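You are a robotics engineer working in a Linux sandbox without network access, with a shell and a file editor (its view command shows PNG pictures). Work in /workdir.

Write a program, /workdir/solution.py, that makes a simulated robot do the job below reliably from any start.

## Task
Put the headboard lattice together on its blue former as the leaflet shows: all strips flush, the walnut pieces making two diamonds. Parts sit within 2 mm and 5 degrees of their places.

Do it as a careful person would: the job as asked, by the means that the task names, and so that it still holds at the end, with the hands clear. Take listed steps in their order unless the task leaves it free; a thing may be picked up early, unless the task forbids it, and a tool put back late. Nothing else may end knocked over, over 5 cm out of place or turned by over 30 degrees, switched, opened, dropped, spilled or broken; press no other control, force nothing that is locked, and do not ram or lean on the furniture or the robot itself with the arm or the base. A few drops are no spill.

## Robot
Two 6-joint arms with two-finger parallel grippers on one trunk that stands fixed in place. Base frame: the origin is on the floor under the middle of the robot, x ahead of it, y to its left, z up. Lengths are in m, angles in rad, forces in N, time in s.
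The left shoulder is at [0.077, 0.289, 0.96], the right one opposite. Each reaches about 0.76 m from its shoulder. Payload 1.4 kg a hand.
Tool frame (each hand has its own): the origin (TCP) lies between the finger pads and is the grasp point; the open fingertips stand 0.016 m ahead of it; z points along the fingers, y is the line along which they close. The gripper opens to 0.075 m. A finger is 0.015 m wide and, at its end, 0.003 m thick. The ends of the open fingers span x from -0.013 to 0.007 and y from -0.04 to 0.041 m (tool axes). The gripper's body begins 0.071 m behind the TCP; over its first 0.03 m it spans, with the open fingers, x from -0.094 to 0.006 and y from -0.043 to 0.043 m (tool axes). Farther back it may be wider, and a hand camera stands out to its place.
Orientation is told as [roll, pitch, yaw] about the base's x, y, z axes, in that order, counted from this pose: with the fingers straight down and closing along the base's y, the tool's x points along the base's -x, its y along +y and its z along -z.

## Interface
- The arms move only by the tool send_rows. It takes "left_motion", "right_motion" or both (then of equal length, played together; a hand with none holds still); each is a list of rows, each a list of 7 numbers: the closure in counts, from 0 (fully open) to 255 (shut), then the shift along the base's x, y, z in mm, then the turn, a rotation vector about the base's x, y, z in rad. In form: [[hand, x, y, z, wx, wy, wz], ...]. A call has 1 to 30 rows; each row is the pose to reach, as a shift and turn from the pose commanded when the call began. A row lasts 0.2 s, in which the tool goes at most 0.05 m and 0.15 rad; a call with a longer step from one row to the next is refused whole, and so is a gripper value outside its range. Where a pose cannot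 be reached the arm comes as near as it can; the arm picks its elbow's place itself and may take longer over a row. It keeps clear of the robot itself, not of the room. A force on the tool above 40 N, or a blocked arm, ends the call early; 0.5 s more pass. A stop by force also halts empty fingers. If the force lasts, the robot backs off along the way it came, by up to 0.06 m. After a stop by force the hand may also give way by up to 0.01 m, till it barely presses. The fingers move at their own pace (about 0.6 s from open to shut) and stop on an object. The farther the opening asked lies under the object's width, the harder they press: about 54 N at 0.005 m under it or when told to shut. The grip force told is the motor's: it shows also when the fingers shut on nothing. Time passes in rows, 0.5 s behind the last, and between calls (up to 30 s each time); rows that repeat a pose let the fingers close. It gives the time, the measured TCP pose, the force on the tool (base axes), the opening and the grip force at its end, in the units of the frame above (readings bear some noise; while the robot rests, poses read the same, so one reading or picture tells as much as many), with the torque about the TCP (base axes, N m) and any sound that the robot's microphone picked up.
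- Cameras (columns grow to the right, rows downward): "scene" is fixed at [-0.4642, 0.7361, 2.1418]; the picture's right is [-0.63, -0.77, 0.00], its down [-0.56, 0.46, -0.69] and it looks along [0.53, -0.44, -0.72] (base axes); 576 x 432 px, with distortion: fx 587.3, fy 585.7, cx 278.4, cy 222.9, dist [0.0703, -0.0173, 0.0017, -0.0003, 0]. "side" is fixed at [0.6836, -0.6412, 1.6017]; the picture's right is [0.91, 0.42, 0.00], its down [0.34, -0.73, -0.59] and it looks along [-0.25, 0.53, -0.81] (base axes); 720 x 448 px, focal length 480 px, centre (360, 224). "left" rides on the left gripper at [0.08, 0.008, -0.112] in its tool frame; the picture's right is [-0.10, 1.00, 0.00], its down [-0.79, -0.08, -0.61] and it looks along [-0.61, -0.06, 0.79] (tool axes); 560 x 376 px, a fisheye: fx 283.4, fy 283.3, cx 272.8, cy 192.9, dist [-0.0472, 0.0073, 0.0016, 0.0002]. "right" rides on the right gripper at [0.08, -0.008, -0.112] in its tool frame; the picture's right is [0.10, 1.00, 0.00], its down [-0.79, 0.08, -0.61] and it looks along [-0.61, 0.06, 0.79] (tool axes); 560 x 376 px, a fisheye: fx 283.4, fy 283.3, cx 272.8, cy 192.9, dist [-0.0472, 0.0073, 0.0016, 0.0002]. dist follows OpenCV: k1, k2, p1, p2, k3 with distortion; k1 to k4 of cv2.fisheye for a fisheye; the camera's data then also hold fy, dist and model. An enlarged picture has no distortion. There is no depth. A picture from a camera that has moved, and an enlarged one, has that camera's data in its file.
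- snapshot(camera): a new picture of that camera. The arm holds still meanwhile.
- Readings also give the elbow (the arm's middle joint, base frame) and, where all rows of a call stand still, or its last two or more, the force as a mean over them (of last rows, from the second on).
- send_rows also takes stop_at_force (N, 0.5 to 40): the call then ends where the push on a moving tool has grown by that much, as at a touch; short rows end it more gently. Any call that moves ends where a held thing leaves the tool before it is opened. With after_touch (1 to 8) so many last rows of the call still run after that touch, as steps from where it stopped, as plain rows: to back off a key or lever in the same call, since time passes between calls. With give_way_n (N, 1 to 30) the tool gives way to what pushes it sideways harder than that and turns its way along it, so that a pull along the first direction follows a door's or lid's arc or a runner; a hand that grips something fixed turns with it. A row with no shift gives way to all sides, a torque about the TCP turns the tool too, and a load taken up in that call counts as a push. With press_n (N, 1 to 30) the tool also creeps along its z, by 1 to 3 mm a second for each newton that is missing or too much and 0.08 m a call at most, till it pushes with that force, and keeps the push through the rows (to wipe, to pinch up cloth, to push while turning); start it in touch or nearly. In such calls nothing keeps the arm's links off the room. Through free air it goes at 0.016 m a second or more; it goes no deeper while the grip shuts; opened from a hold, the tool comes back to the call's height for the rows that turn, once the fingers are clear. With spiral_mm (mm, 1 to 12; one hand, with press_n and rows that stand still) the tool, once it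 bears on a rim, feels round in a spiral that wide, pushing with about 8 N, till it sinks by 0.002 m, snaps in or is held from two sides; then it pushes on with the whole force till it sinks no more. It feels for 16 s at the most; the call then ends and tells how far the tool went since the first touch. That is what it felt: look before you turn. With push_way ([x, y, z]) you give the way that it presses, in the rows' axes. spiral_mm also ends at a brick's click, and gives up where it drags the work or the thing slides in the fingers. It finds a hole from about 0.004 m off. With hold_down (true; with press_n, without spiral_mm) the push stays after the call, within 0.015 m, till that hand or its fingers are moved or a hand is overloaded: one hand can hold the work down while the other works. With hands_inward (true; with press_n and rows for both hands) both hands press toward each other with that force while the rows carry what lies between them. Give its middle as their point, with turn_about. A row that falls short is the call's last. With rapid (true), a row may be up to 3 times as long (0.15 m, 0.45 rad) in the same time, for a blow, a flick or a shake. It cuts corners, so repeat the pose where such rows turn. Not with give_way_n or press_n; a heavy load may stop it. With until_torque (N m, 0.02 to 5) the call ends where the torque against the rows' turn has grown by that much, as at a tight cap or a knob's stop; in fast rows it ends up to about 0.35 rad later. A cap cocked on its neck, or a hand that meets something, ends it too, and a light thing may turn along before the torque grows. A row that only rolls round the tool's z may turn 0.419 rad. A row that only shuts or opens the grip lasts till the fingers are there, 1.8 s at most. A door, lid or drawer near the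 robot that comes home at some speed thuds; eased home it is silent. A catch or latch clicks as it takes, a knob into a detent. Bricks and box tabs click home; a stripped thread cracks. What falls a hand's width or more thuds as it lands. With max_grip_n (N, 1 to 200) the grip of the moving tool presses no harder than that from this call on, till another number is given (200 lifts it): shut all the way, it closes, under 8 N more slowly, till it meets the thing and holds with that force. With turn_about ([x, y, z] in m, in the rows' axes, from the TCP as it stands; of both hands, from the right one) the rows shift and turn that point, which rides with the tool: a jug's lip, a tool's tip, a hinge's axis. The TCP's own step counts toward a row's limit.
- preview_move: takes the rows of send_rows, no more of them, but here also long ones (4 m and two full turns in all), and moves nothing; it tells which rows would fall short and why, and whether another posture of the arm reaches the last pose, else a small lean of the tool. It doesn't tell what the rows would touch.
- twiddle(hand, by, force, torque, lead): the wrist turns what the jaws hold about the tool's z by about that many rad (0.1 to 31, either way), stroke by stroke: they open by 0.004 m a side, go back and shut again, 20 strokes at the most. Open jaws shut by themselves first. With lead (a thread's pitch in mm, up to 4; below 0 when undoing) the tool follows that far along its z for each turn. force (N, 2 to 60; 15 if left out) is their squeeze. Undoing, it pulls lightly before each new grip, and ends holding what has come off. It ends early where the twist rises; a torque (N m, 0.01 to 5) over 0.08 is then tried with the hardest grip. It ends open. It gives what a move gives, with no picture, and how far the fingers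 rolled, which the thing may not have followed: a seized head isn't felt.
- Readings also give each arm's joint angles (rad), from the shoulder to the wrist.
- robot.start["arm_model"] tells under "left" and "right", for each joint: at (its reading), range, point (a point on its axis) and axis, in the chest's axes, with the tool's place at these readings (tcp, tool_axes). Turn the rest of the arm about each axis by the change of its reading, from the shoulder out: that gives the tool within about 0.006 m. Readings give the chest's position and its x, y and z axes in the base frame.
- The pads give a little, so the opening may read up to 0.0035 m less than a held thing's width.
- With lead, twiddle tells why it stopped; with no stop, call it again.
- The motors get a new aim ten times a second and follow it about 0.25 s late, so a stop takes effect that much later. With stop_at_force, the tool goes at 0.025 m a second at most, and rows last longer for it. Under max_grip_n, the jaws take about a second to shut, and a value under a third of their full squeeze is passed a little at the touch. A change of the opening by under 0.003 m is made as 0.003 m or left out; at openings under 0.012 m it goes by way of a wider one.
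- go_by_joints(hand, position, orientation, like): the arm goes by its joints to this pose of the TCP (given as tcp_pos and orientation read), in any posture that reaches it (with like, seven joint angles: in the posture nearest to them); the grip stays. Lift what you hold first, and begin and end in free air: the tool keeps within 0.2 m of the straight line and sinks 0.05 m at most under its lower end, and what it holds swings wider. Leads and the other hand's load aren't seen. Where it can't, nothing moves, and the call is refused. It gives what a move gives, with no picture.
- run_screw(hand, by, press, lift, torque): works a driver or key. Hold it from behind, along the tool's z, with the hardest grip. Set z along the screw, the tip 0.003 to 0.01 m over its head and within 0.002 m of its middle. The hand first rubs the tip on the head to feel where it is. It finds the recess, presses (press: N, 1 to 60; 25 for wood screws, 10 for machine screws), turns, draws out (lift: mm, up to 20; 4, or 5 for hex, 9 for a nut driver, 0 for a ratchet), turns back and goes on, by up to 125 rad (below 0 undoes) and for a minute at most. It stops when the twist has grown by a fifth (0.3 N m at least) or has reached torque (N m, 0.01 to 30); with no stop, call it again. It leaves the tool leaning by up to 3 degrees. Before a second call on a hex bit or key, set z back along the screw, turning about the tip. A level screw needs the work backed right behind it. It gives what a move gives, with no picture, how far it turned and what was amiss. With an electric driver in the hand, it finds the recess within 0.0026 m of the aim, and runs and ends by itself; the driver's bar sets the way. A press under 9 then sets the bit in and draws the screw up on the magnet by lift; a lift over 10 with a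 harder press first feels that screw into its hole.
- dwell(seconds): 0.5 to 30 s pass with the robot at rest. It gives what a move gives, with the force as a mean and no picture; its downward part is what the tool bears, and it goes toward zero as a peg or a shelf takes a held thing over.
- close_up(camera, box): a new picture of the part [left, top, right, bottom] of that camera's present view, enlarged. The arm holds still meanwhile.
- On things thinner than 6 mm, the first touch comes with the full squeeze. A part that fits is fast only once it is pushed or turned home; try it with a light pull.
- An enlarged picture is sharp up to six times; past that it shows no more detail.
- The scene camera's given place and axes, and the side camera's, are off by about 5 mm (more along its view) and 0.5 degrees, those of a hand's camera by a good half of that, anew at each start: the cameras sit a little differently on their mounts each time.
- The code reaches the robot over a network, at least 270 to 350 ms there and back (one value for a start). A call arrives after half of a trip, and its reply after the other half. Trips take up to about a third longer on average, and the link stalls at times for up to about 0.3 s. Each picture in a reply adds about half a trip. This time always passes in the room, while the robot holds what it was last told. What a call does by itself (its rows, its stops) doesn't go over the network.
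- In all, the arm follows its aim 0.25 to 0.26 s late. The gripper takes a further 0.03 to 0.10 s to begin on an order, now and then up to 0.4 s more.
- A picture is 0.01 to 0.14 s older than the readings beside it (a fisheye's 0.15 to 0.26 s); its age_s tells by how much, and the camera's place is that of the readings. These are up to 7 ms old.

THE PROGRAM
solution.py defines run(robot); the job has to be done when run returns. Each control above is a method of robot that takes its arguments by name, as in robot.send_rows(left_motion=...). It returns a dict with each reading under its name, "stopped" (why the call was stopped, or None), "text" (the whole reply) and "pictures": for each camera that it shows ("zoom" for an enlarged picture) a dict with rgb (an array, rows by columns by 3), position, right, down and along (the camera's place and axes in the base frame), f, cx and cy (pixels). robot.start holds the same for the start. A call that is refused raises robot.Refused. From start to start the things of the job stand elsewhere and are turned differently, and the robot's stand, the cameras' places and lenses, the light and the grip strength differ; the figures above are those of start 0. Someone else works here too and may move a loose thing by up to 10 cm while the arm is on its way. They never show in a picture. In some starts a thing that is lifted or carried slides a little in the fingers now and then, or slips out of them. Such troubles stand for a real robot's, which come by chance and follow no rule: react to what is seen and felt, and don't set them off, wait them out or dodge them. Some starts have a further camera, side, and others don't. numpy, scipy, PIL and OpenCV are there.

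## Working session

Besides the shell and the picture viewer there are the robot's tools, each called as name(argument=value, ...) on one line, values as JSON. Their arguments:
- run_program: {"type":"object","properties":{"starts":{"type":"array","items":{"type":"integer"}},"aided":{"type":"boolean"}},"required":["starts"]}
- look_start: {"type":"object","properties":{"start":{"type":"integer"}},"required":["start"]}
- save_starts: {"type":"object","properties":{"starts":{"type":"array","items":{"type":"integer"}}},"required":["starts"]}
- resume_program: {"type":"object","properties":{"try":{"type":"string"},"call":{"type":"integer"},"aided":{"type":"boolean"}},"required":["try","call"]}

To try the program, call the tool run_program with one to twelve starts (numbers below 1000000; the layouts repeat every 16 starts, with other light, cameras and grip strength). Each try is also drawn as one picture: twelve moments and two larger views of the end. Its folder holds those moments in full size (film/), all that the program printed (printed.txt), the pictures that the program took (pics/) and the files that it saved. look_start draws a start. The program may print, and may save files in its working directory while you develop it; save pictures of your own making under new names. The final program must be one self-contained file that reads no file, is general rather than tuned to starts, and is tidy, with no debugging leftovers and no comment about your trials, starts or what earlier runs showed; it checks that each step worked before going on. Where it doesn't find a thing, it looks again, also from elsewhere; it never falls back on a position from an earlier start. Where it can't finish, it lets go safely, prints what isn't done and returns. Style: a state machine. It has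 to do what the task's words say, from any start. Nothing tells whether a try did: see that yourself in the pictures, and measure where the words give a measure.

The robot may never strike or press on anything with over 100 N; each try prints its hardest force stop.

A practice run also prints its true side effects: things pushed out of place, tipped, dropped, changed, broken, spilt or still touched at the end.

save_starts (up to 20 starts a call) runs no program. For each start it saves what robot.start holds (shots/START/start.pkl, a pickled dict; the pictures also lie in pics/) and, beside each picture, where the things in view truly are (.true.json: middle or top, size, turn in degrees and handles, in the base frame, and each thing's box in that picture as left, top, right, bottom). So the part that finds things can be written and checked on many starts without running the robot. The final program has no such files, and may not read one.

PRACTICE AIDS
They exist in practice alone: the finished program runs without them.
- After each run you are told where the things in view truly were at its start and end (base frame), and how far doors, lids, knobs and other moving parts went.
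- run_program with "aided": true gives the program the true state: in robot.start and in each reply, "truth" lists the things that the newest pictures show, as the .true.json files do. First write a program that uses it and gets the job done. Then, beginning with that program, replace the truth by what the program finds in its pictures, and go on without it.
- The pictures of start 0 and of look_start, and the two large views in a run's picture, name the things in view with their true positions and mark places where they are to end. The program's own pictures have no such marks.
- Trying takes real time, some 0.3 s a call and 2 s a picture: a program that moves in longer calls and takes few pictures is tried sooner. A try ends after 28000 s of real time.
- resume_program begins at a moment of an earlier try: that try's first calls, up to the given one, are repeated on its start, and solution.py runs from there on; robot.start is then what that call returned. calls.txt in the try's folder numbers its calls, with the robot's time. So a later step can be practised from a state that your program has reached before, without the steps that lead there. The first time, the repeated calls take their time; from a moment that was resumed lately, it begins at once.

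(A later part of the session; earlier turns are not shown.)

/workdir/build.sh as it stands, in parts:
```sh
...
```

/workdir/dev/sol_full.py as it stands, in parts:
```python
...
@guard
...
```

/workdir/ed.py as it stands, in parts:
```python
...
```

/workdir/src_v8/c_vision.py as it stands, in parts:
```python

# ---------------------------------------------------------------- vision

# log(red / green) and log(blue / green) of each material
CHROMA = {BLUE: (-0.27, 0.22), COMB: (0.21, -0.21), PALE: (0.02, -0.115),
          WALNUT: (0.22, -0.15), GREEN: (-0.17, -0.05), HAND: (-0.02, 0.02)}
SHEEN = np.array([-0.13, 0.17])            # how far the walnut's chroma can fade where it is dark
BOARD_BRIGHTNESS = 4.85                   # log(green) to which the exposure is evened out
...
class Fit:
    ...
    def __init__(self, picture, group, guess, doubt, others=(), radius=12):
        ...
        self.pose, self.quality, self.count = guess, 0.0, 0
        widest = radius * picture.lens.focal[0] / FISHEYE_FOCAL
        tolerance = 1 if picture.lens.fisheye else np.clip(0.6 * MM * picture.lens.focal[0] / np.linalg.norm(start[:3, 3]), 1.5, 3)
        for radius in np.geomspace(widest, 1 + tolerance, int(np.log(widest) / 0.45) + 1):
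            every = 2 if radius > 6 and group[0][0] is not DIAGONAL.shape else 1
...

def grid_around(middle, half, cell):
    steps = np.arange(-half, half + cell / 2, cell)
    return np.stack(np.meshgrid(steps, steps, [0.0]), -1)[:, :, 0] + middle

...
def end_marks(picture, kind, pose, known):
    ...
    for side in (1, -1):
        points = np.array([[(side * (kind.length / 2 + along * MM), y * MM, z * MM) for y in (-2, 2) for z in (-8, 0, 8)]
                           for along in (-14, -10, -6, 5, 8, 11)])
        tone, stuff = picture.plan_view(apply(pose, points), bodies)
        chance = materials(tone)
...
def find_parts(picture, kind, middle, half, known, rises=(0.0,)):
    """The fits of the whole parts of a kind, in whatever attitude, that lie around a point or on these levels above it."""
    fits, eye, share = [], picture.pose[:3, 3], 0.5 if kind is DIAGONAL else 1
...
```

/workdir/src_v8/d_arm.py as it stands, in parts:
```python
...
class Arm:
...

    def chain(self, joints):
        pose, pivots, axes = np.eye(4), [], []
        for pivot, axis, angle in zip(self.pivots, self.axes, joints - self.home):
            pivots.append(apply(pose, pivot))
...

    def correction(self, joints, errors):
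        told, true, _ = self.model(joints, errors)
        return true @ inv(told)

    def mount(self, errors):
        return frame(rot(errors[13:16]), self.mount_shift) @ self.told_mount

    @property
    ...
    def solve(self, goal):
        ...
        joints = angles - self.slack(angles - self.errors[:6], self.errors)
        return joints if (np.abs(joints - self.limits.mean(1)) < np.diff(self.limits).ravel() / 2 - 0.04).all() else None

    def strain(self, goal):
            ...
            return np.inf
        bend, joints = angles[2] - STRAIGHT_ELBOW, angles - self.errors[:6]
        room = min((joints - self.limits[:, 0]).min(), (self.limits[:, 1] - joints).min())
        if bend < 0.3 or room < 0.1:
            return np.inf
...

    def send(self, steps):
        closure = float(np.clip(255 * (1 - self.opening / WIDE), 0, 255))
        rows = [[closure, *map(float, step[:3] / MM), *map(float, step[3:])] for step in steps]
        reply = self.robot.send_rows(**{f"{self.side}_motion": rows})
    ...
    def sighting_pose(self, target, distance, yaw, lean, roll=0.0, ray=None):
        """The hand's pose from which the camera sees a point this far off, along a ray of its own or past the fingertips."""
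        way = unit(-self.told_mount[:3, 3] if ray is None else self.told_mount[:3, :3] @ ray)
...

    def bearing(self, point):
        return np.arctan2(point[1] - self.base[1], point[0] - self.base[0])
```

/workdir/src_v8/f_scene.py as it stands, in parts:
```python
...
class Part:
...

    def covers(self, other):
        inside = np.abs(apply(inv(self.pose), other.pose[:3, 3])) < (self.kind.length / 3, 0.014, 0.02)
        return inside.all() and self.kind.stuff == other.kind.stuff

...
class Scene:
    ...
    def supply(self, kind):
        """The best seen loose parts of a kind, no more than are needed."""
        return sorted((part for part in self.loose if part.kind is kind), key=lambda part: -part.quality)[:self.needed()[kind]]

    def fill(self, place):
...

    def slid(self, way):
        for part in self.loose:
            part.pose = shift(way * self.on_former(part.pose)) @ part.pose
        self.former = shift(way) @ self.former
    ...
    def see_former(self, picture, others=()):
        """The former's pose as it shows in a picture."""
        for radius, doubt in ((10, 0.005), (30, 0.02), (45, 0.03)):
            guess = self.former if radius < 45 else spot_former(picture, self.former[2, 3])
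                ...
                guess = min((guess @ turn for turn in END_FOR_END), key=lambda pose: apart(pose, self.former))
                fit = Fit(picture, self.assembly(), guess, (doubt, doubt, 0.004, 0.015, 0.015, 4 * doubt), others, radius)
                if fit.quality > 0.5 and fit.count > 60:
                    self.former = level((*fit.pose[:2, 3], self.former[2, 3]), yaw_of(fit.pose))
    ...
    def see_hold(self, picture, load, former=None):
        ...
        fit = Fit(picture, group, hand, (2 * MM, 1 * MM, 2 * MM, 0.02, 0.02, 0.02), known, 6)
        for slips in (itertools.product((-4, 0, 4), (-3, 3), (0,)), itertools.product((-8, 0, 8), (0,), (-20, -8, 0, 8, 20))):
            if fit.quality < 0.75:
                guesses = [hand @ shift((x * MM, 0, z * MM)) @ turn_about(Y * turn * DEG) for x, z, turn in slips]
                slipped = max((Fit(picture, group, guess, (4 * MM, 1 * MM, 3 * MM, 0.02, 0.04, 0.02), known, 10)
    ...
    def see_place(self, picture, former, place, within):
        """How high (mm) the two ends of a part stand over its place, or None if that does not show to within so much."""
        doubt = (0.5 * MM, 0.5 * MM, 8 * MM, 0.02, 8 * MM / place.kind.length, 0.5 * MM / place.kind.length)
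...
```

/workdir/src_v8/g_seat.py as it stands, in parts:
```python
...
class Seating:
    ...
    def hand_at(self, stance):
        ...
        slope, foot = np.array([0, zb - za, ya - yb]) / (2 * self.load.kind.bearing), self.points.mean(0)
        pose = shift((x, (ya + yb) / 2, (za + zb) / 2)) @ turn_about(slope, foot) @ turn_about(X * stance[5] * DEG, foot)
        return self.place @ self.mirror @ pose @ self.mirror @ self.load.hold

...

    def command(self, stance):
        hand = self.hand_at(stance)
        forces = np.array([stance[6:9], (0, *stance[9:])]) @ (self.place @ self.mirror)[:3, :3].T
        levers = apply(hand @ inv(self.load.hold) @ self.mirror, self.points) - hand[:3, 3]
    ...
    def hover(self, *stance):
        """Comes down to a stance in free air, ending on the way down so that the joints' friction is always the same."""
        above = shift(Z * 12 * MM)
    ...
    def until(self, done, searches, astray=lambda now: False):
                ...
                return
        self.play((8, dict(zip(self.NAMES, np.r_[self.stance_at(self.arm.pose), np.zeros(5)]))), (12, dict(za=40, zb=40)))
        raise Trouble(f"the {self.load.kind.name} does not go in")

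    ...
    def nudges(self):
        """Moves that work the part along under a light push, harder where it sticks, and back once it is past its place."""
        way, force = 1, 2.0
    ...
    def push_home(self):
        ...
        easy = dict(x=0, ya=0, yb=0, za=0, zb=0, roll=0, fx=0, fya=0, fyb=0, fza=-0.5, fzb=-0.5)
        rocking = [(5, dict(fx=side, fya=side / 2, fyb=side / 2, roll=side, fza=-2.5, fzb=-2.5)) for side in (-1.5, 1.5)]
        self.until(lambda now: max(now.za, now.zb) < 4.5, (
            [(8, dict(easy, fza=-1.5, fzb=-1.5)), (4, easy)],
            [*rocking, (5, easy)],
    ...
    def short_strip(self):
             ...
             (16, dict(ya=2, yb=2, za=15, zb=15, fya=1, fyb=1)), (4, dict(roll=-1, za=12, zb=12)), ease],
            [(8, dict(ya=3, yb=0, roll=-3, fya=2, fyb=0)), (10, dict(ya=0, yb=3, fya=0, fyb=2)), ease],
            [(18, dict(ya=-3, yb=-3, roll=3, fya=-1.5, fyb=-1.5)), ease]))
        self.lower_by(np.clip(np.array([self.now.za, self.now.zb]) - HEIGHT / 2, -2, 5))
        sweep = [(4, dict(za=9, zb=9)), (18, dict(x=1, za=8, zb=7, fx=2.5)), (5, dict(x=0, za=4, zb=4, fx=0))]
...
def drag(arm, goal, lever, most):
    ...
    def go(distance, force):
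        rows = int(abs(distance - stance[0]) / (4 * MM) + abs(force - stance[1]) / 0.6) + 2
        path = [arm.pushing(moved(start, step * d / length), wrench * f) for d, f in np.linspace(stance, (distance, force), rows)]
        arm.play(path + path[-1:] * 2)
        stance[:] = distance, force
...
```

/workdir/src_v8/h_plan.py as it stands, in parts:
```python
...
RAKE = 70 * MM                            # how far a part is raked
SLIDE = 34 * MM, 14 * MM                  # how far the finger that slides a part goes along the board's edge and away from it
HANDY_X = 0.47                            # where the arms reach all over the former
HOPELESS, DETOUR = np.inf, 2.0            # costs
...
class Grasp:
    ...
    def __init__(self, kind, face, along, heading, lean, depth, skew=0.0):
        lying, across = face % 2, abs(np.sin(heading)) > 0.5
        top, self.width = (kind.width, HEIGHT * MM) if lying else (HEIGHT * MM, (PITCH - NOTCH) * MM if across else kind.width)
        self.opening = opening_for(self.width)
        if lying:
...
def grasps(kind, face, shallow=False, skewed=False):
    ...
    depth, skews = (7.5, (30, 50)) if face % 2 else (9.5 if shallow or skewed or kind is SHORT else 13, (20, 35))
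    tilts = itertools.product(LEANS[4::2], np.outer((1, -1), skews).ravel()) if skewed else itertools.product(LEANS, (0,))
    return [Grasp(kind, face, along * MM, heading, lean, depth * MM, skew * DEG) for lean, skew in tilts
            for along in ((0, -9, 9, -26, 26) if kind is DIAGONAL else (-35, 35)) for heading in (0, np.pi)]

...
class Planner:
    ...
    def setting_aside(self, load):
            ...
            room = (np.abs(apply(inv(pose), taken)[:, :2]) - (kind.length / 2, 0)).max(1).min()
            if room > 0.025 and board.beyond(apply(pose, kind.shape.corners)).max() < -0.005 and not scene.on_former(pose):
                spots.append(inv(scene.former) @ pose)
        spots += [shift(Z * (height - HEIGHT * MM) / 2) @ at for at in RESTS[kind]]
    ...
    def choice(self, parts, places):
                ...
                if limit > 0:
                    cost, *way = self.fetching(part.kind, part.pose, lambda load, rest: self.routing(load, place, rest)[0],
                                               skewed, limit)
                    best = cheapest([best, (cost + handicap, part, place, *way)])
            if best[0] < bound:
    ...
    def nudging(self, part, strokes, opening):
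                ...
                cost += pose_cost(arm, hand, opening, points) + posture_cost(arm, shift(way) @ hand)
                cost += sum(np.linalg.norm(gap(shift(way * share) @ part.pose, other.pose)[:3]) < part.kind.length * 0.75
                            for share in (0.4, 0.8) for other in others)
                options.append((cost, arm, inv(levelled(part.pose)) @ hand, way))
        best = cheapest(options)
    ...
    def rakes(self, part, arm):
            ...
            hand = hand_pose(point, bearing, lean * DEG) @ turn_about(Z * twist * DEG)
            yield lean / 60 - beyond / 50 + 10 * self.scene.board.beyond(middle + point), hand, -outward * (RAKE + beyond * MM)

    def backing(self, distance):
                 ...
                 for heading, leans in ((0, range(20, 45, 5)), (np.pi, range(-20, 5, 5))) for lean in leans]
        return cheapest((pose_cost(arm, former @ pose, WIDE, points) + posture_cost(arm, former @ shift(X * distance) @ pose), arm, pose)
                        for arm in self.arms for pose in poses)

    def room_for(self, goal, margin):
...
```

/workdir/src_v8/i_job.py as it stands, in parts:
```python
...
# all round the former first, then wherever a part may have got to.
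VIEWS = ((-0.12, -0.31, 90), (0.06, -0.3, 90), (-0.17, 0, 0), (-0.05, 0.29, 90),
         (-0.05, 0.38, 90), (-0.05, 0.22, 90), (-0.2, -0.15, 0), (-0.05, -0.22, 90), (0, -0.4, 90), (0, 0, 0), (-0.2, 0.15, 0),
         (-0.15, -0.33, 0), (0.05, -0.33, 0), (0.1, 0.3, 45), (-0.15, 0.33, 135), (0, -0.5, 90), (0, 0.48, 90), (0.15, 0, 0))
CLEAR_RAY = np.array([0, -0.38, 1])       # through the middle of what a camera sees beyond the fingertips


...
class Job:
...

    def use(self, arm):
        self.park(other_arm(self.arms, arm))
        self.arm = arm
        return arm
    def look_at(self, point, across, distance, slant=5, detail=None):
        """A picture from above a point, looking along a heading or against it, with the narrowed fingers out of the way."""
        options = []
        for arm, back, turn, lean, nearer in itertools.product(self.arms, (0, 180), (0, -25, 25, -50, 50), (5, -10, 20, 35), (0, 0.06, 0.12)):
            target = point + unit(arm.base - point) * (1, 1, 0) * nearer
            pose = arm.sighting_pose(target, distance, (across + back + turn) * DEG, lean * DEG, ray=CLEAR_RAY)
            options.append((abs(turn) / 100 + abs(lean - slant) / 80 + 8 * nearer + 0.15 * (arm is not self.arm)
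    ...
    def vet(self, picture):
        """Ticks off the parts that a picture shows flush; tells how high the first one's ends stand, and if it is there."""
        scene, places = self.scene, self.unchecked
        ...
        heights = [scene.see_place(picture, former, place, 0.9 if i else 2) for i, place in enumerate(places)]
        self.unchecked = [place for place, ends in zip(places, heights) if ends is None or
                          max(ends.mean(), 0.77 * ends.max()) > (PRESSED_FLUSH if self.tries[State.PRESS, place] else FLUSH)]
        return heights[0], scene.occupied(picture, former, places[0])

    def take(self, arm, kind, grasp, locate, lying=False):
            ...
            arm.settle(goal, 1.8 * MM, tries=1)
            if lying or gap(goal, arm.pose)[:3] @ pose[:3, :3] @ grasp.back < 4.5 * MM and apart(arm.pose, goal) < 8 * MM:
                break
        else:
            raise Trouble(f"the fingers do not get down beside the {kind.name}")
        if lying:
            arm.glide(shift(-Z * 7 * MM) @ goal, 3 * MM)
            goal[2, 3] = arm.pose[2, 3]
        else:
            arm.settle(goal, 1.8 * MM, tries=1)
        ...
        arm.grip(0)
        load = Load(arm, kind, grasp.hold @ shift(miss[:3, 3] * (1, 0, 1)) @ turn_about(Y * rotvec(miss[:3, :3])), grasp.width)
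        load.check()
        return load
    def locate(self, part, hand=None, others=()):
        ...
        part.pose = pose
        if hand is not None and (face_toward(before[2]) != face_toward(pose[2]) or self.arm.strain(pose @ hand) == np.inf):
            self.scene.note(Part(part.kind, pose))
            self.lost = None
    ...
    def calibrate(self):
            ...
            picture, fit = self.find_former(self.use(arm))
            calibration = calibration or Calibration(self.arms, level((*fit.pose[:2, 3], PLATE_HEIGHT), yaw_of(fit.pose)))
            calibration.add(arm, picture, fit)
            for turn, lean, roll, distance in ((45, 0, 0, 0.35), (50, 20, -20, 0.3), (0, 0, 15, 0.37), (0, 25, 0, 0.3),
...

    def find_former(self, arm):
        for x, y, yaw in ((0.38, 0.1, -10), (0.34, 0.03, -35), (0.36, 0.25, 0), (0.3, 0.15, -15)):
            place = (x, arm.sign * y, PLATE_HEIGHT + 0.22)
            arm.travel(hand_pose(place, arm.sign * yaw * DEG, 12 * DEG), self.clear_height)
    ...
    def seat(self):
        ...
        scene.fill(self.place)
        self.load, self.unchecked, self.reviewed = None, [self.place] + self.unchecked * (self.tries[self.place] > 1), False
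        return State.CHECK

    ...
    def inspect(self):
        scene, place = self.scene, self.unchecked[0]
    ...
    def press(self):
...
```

```bash
cd /workdir && cat > e1.py <<'EOF'
from ed import *
# ---- vision
sub('c_vision','''        widest = radius * picture.lens.focal[0] / FISHEYE_FOCAL
        tolerance = 1 if picture.lens.fisheye else np.clip(0.6 * MM * picture.lens.focal[0] / np.linalg.norm(start[:3, 3]), 1.5, 3)
''','''        focal = picture.lens.focal[0]
        widest = radius * focal / FISHEYE_FOCAL
        tolerance = 1 if picture.lens.fisheye else np.clip(0.6 * MM * focal / np.linalg.norm(start[:3, 3]), 1.5, 3)
''')
sub('c_vision','''        points = np.array([[(side * (kind.length / 2 + along * MM), y * MM, z * MM) for y in (-2, 2) for z in (-8, 0, 8)]
                           for along in (-14, -10, -6, 5, 8, 11)])
''','''        points = np.array([[(side * (kind.length / MM / 2 + along), y, z) for y in (-2, 2) for z in (-8, 0, 8)]
                           for along in (-14, -10, -6, 5, 8, 11)]) * MM
''')
sub('c_vision','"""The fits of the whole parts of a kind, in whatever attitude, that lie around a point or on these levels above it."""',
 '"""The fits of the whole parts of a kind, in any attitude, that lie around a point or on levels above it."""')
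sub('c_vision','SHEEN = np.array([-0.13, 0.17])            # how','SHEEN = np.array([-0.13, 0.17])           # how')
sub('c_vision','''
# ---------------------------------------------------------------- vision''','''

# ---------------------------------------------------------------- vision''')
sub('c_vision','''def grid_around(middle, half, cell):
''','''def grid_around(middle, half, cell):
    """A level, square grid of points."""
''')
# ---- arms
sub('d_arm','''        return joints if (np.abs(joints - self.limits.mean(1)) < np.diff(self.limits).ravel() / 2 - 0.04).all() else None
''','''        return joints if self.play_left(joints) > 0.04 else None

    def play_left(self, joints):
        """How far the nearest joint is from the end of its range."""
        return min((joints - self.limits[:, 0]).min(), (self.limits[:, 1] - joints).min())
'''.replace('play_left','leeway'))
sub('d_arm','''        bend, joints = angles[2] - STRAIGHT_ELBOW, angles - self.errors[:6]
        room = min((joints - self.limits[:, 0]).min(), (self.limits[:, 1] - joints).min())
''','''        bend, room = angles[2] - STRAIGHT_ELBOW, self.leeway(angles - self.errors[:6])
''')
sub('d_arm','''"""The hand's pose from which the camera sees a point this far off, along a ray of its own or past the fingertips."""''',
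 '''"""The hand's pose from which the camera sees a point this far off, along a ray or past the fingertips."""''')
sub('d_arm','''    def chain(self, joints):
''','''    def chain(self, joints):
        """The hand's pose, and each joint's pivot and axis, at these angles."""
''')
sub('d_arm','''    def correction(self, joints, errors):
''','''    def correction(self, joints, errors):
        """What leads from the pose as read to the true one."""
''')
sub('d_arm','''    def mount(self, errors):
''','''    def mount(self, errors):
        """The camera's pose in the hand's frame."""
''')
sub('d_arm','''    def send(self, steps):
''','''    def send(self, steps):
        """One call of rows; it is a trouble if the arm is stopped or falls well short."""
''')
sub('d_arm','''    def bearing(self, point):
''','''    def bearing(self, point):
        """The heading from the arm's base to a point."""
''')
# ---- scene
sub('f_scene','''        return sorted((part for part in self.loose if part.kind is kind), key=lambda part: -part.quality)[:self.needed()[kind]]
''','''        parts = sorted((part for part in self.loose if part.kind is kind), key=lambda part: -part.quality)
        return parts[:self.needed()[kind]]
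''')
sub('f_scene','''                fit = Fit(picture, self.assembly(), guess, (doubt, doubt, 0.004, 0.015, 0.015, 4 * doubt), others, radius)
''','''                doubt = (off, off, 0.004, 0.015, 0.015, 4 * off)
                fit = Fit(picture, self.assembly(), guess, doubt, others, radius)
''')
sub('f_scene','for radius, doubt in ((10, 0.005)','for radius, off in ((10, 0.005)')
sub('f_scene','''        for slips in (itertools.product((-4, 0, 4), (-3, 3), (0,)), itertools.product((-8, 0, 8), (0,), (-20, -8, 0, 8, 20))):
''','''        for slips in (itertools.product((-4, 0, 4), (-3, 3), (0,)),
                      itertools.product((-8, 0, 8), (0,), (-20, -8, 0, 8, 20))):
''')
sub('f_scene','"""How high (mm) the two ends of a part stand over its place, or None if that does not show to within so much."""',
 '"""How high (mm) a part\'s two ends stand over its place, or None if that does not show to within so much."""')
sub('f_scene','''    def covers(self, other):
''','''    def covers(self, other):
        """Whether another sighting may be of the same wood."""
''')
sub('f_scene','''    def slid(self, way):
''','''    def slid(self, way):
        """Notes that the former has been slid along a way, with whatever lies on it."""
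''')
# ---- seating
sub('g_seat','''        pose = shift((x, (ya + yb) / 2, (za + zb) / 2)) @ turn_about(slope, foot) @ turn_about(X * stance[5] * DEG, foot)
''','''        turn = turn_about(slope, foot) @ turn_about(X * stance[5] * DEG, foot)
        pose = shift((x, (ya + yb) / 2, (za + zb) / 2)) @ turn
''')
sub('g_seat','''"""Comes down to a stance in free air, ending on the way down so that the joints' friction is always the same."""''',
 '''"""Comes to a stance in free air, ending on the way down so that the joints' friction is always alike."""''')
sub('g_seat','''        self.play((8, dict(zip(self.NAMES, np.r_[self.stance_at(self.arm.pose), np.zeros(5)]))), (12, dict(za=40, zb=40)))
''','''        relaxed = dict(zip(self.NAMES, np.r_[self.stance_at(self.arm.pose), np.zeros(5)]))
        self.play((8, relaxed), (12, dict(za=40, zb=40)))
''')
sub('g_seat','"""Moves that work the part along under a light push, harder where it sticks, and back once it is past its place."""',
 '"""Moves that work the part along under a light push: harder where it sticks, back once past its place."""')
sub('g_seat','''        rocking = [(5, dict(fx=side, fya=side / 2, fyb=side / 2, roll=side, fza=-2.5, fzb=-2.5)) for side in (-1.5, 1.5)]
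''','''        rocking = [(5, dict(fx=side, fya=side / 2, fyb=side / 2, roll=side, fza=-2.5, fzb=-2.5))
                   for side in (-1.5, 1.5)]
''')
sub('g_seat','''        path = [arm.pushing(moved(start, step * d / length), wrench * f) for d, f in np.linspace(stance, (distance, force), rows)]
''','''        path = [arm.pushing(moved(start, step * gone / length), wrench * pull)
                for gone, pull in np.linspace(stance, (distance, force), rows)]
''')
sub('g_seat','''    def command(self, stance):
''','''    def command(self, stance):
        """What the arm has to be told for a stance, its forces included."""
''')
sub('g_seat','''            [(8, dict(ya=3, yb=0, roll=-3, fya=2, fyb=0)), (10, dict(ya=0, yb=3, fya=0, fyb=2)), ease],
            [(18, dict(ya=-3, yb=-3, roll=3, fya=-1.5, fyb=-1.5)), ease]))
''','''            [(4, dict(za=17, zb=17)), (8, dict(ya=3, yb=0, roll=-3, fya=2, fyb=0)),
             (10, dict(ya=0, yb=3, fya=0, fyb=2)), ease],
            [(4, dict(za=17, zb=17)), (18, dict(ya=-3, yb=-3, roll=3, fya=-1.5, fyb=-1.5)), ease]))
''')
# ---- planning
sub('h_plan','''SLIDE = 34 * MM, 14 * MM                  # how far the finger that slides a part goes along the board's edge and away from it
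''','''SLIDE = 34 * MM, 14 * MM                  # how far a sliding finger goes along the board's edge, and away from it
''')
sub('h_plan','''        top, self.width = (kind.width, HEIGHT * MM) if lying else (HEIGHT * MM, (PITCH - NOTCH) * MM if across else kind.width)
''','''        top = kind.width if lying else HEIGHT * MM
        self.width = HEIGHT * MM if lying else (PITCH - NOTCH) * MM if across else kind.width
''')
sub('h_plan','''    tilts = itertools.product(LEANS[4::2], np.outer((1, -1), skews).ravel()) if skewed else itertools.product(LEANS, (0,))
    return [Grasp(kind, face, along * MM, heading, lean, depth * MM, skew * DEG) for lean, skew in tilts
''','''    leans, skews = (LEANS[4::2], np.outer((1, -1), skews).ravel()) if skewed else (LEANS, (0,))
    return [Grasp(kind, face, along * MM, heading, lean, depth * MM, skew * DEG) for lean in leans for skew in skews
''')
sub('h_plan','''            if room > 0.025 and board.beyond(apply(pose, kind.shape.corners)).max() < -0.005 and not scene.on_former(pose):
''','''            on_board = board.beyond(apply(pose, kind.shape.corners)).max() < -0.005
            if room > 0.025 and on_board and not scene.on_former(pose):
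''')
sub('h_plan','''                    cost, *way = self.fetching(part.kind, part.pose, lambda load, rest: self.routing(load, place, rest)[0],
                                               skewed, limit)
''','''                    cost, *way = self.fetching(part.kind, part.pose,
                                               lambda load, rest: self.routing(load, place, rest)[0], skewed, limit)
''')
sub('h_plan','''                cost += sum(np.linalg.norm(gap(shift(way * share) @ part.pose, other.pose)[:3]) < part.kind.length * 0.75
                            for share in (0.4, 0.8) for other in others)
''','''                cost += sum(np.linalg.norm(gap(part.pose, other.pose)[:3] - way * share) < part.kind.length * 0.75
                            for share in (0.4, 0.8) for other in others)
''')
sub('h_plan','''            yield lean / 60 - beyond / 50 + 10 * self.scene.board.beyond(middle + point), hand, -outward * (RAKE + beyond * MM)
''','''            cost = lean / 60 - beyond / 50 + 10 * self.scene.board.beyond(middle + point)
            yield cost, hand, -outward * (RAKE + beyond * MM)
''')
sub('h_plan','''        return cheapest((pose_cost(arm, former @ pose, WIDE, points) + posture_cost(arm, former @ shift(X * distance) @ pose), arm, pose)
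                        for arm in self.arms for pose in poses)
''','''        pushed = former @ shift(X * distance)
        return cheapest((pose_cost(arm, former @ pose, WIDE, points) + posture_cost(arm, pushed @ pose), arm, pose)
                        for arm in self.arms for pose in poses)
''')
# ---- job
between('i_job','VIEWS = (','CLEAR_RAY','''VIEWS = ((-0.12, -0.31, 90), (0.06, -0.3, 90), (-0.17, 0, 0), (-0.05, 0.29, 90),
         (-0.05, 0.38, 90), (-0.05, 0.22, 90), (-0.2, -0.15, 0), (-0.05, -0.22, 90), (0, -0.4, 90), (0, 0, 0),
         (-0.2, 0.15, 0), (-0.15, -0.33, 0), (0.05, -0.33, 0), (0.1, 0.3, 45), (-0.15, 0.33, 135), (0, -0.5, 90),
         (0, 0.48, 90), (0.15, 0, 0))
''')
sub('i_job','"""A picture from above a point, looking along a heading or against it, with the narrowed fingers out of the way."""',
 '"""A picture from above a point, along a heading or against it, with the narrowed fingers out of the way."""')
sub('i_job','''        for arm, back, turn, lean, nearer in itertools.product(self.arms, (0, 180), (0, -25, 25, -50, 50), (5, -10, 20, 35), (0, 0.06, 0.12)):
''','''        for arm, back, turn, lean, nearer in itertools.product(self.arms, (0, 180), (0, -25, 25, -50, 50),
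                                                               (5, -10, 20, 35), (0, 0.06, 0.12)):
''')
sub('i_job','"""Ticks off the parts that a picture shows flush; tells how high the first one\'s ends stand, and if it is there."""',
 '"""Ticks off the parts that a picture shows flush; tells the first one\'s heights, and whether it is there."""')
sub('i_job','''        self.unchecked = [place for place, ends in zip(places, heights) if ends is None or
                          max(ends.mean(), 0.77 * ends.max()) > (PRESSED_FLUSH if self.tries[State.PRESS, place] else FLUSH)]
''','''        limits = [PRESSED_FLUSH if self.tries[State.PRESS, place] else FLUSH for place in places]
        self.unchecked = [place for place, ends, limit in zip(places, heights, limits)
                          if ends is None or max(ends.mean(), 0.77 * ends.max()) > limit]
''')
sub('i_job','''            if lying or gap(goal, arm.pose)[:3] @ pose[:3, :3] @ grasp.back < 4.5 * MM and apart(arm.pose, goal) < 8 * MM:
                break
''','''            short = gap(goal, arm.pose)[:3] @ pose[:3, :3] @ grasp.back
            if lying or short < 4.5 * MM and apart(arm.pose, goal) < 8 * MM:
                break
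''')
sub('i_job','''            arm.glide(shift(-Z * 7 * MM) @ goal, 3 * MM)
            goal[2, 3] = arm.pose[2, 3]
''','''            if short < 7 * MM:
                arm.glide(shift(-Z * 7 * MM) @ goal, 3 * MM)
            goal[2, 3] = arm.pose[2, 3]
''')
sub('i_job','''        load = Load(arm, kind, grasp.hold @ shift(miss[:3, 3] * (1, 0, 1)) @ turn_about(Y * rotvec(miss[:3, :3])), grasp.width)
''','''        hold = grasp.hold @ shift(miss[:3, 3] * (1, 0, 1)) @ turn_about(Y * rotvec(miss[:3, :3]))
        load = Load(arm, kind, hold, grasp.width)
''')
sub('i_job','''        if hand is not None and (face_toward(before[2]) != face_toward(pose[2]) or self.arm.strain(pose @ hand) == np.inf):
''','''        tipped = face_toward(before[2]) != face_toward(pose[2])
        if hand is not None and (tipped or self.arm.strain(pose @ hand) == np.inf):
''')
sub('i_job','''            calibration = calibration or Calibration(self.arms, level((*fit.pose[:2, 3], PLATE_HEIGHT), yaw_of(fit.pose)))
''','''            guess = level((*fit.pose[:2, 3], PLATE_HEIGHT), yaw_of(fit.pose))
            calibration = calibration or Calibration(self.arms, guess)
''')
sub('i_job','''        self.load, self.unchecked, self.reviewed = None, [self.place] + self.unchecked * (self.tries[self.place] > 1), False
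''','''        self.load, self.reviewed = None, False
        self.unchecked = [self.place, *self.unchecked] if self.tries[self.place] > 1 else [self.place]
''')
sub('i_job','''        at, sights = scene.former @ place.pose, []
        for turn in (90, 45, 135):
            picture = self.look_at(at[:3, 3], yaw_of(at) / DEG + turn, 0.2 + place.kind.length / 4, 22, scene.corners(place))
''','''        at, distance, sights = scene.former @ place.pose, 0.2 + place.kind.length / 4, []
        for turn in (90, 45, 135):
            picture = self.look_at(at[:3, 3], yaw_of(at) / DEG + turn, distance, 22, scene.corners(place))
''')
sub('i_job','''        cost, arm, pose = cheapest((posture_cost(arm, pose) + abs(lean) / 100, arm, pose) for arm in self.arms for lean in range(-10, 35, 5)
                                   for pose in [hand_pose(point, arm.bearing(point), lean * DEG)])
''','''        cost, arm, pose = cheapest((posture_cost(arm, pose) + abs(lean) / 100, arm, pose)
                                   for arm in self.arms for lean in range(-10, 35, 5)
                                   for pose in [hand_pose(point, arm.bearing(point), lean * DEG)])
''')
sub('i_job','''    def use(self, arm):
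''','''    def use(self, arm):
        """Makes an arm the working one, and gets the other out of its way."""
''')
sub('i_job','''    def find_former(self, arm):
''','''    def find_former(self, arm):
        """Looks for the former from one place after the other; returns the picture and the fit."""
''')
EOF
PYTHONPATH=. python e1.py && ./build.sh && awk 'length>120 {print FILENAME":"FNR": "$0}' src/*.py; python -c "import sys; sys.path.insert(0,'dev'); import core"; cat dev/sumr.py; cat t34.py
```

```text
import sys,glob,re
for d in sorted(glob.glob('/workdir/runs/'+sys.argv[1]+'_*'),key=lambda d:int(d.split('start')[-1])):
    T=open(d+'/out.txt').read(); st=int(d.split('start')[-1])
    c=lambda s:len(re.findall(r'^#\d+ '+s,T,re.M))
    t=re.findall(r' t(\d+)',T)
    print('%d(L%d)'%(st,st%16),'FIN' if c('FINISH') else 'HALT','t'+t[-1],'TB' if 'Traceback' in T else '',*['%s%d'%(k[:4].lower(),c(k)) for k in('SEAT','SURVEY','HAND_OVER','LAY_DOWN','INSPECT','PRESS','GAUGE','SLIDE','RAKE','STOP') if c(k)],repr(open(d+'/printed.txt').read().count('Not done')))
    for m in re.findall(r'^(#\d+) TROUBLE in (.*)',T,re.M): print('     ',m[0],m[1][:80])
import sys; sys.path.insert(0,'/workdir/dev')
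from off import *
R=Run(sys.argv[1]); a,b=int(sys.argv[2]),int(sys.argv[3])
m,_,name=R.state(a); job,_=tap.load(R,os.path.basename(R.d),m,name)
for k in range(m+1,b+1):
    nm,kw,r=R.calls[k]
    if nm=='send_rows':
        arm=getattr(job,list(kw)[0][:-7]); arm.readings.update(r); arm.take_readings(); rows=np.array(list(kw.values())[0])
        if k>=a: print(k,len(rows),arm.pose[:3,3]*1000,'w %.1f'%(arm.reading('gripper_width')*1000),'f',np.array(r.get(arm.side+'_mean force',r[arm.side+'_wrist_force'])),'last',rows[-1,1:4])
```

```bash
cd /workdir && cp dev/sol_full.py solution.py
```

```text
(no output)
```

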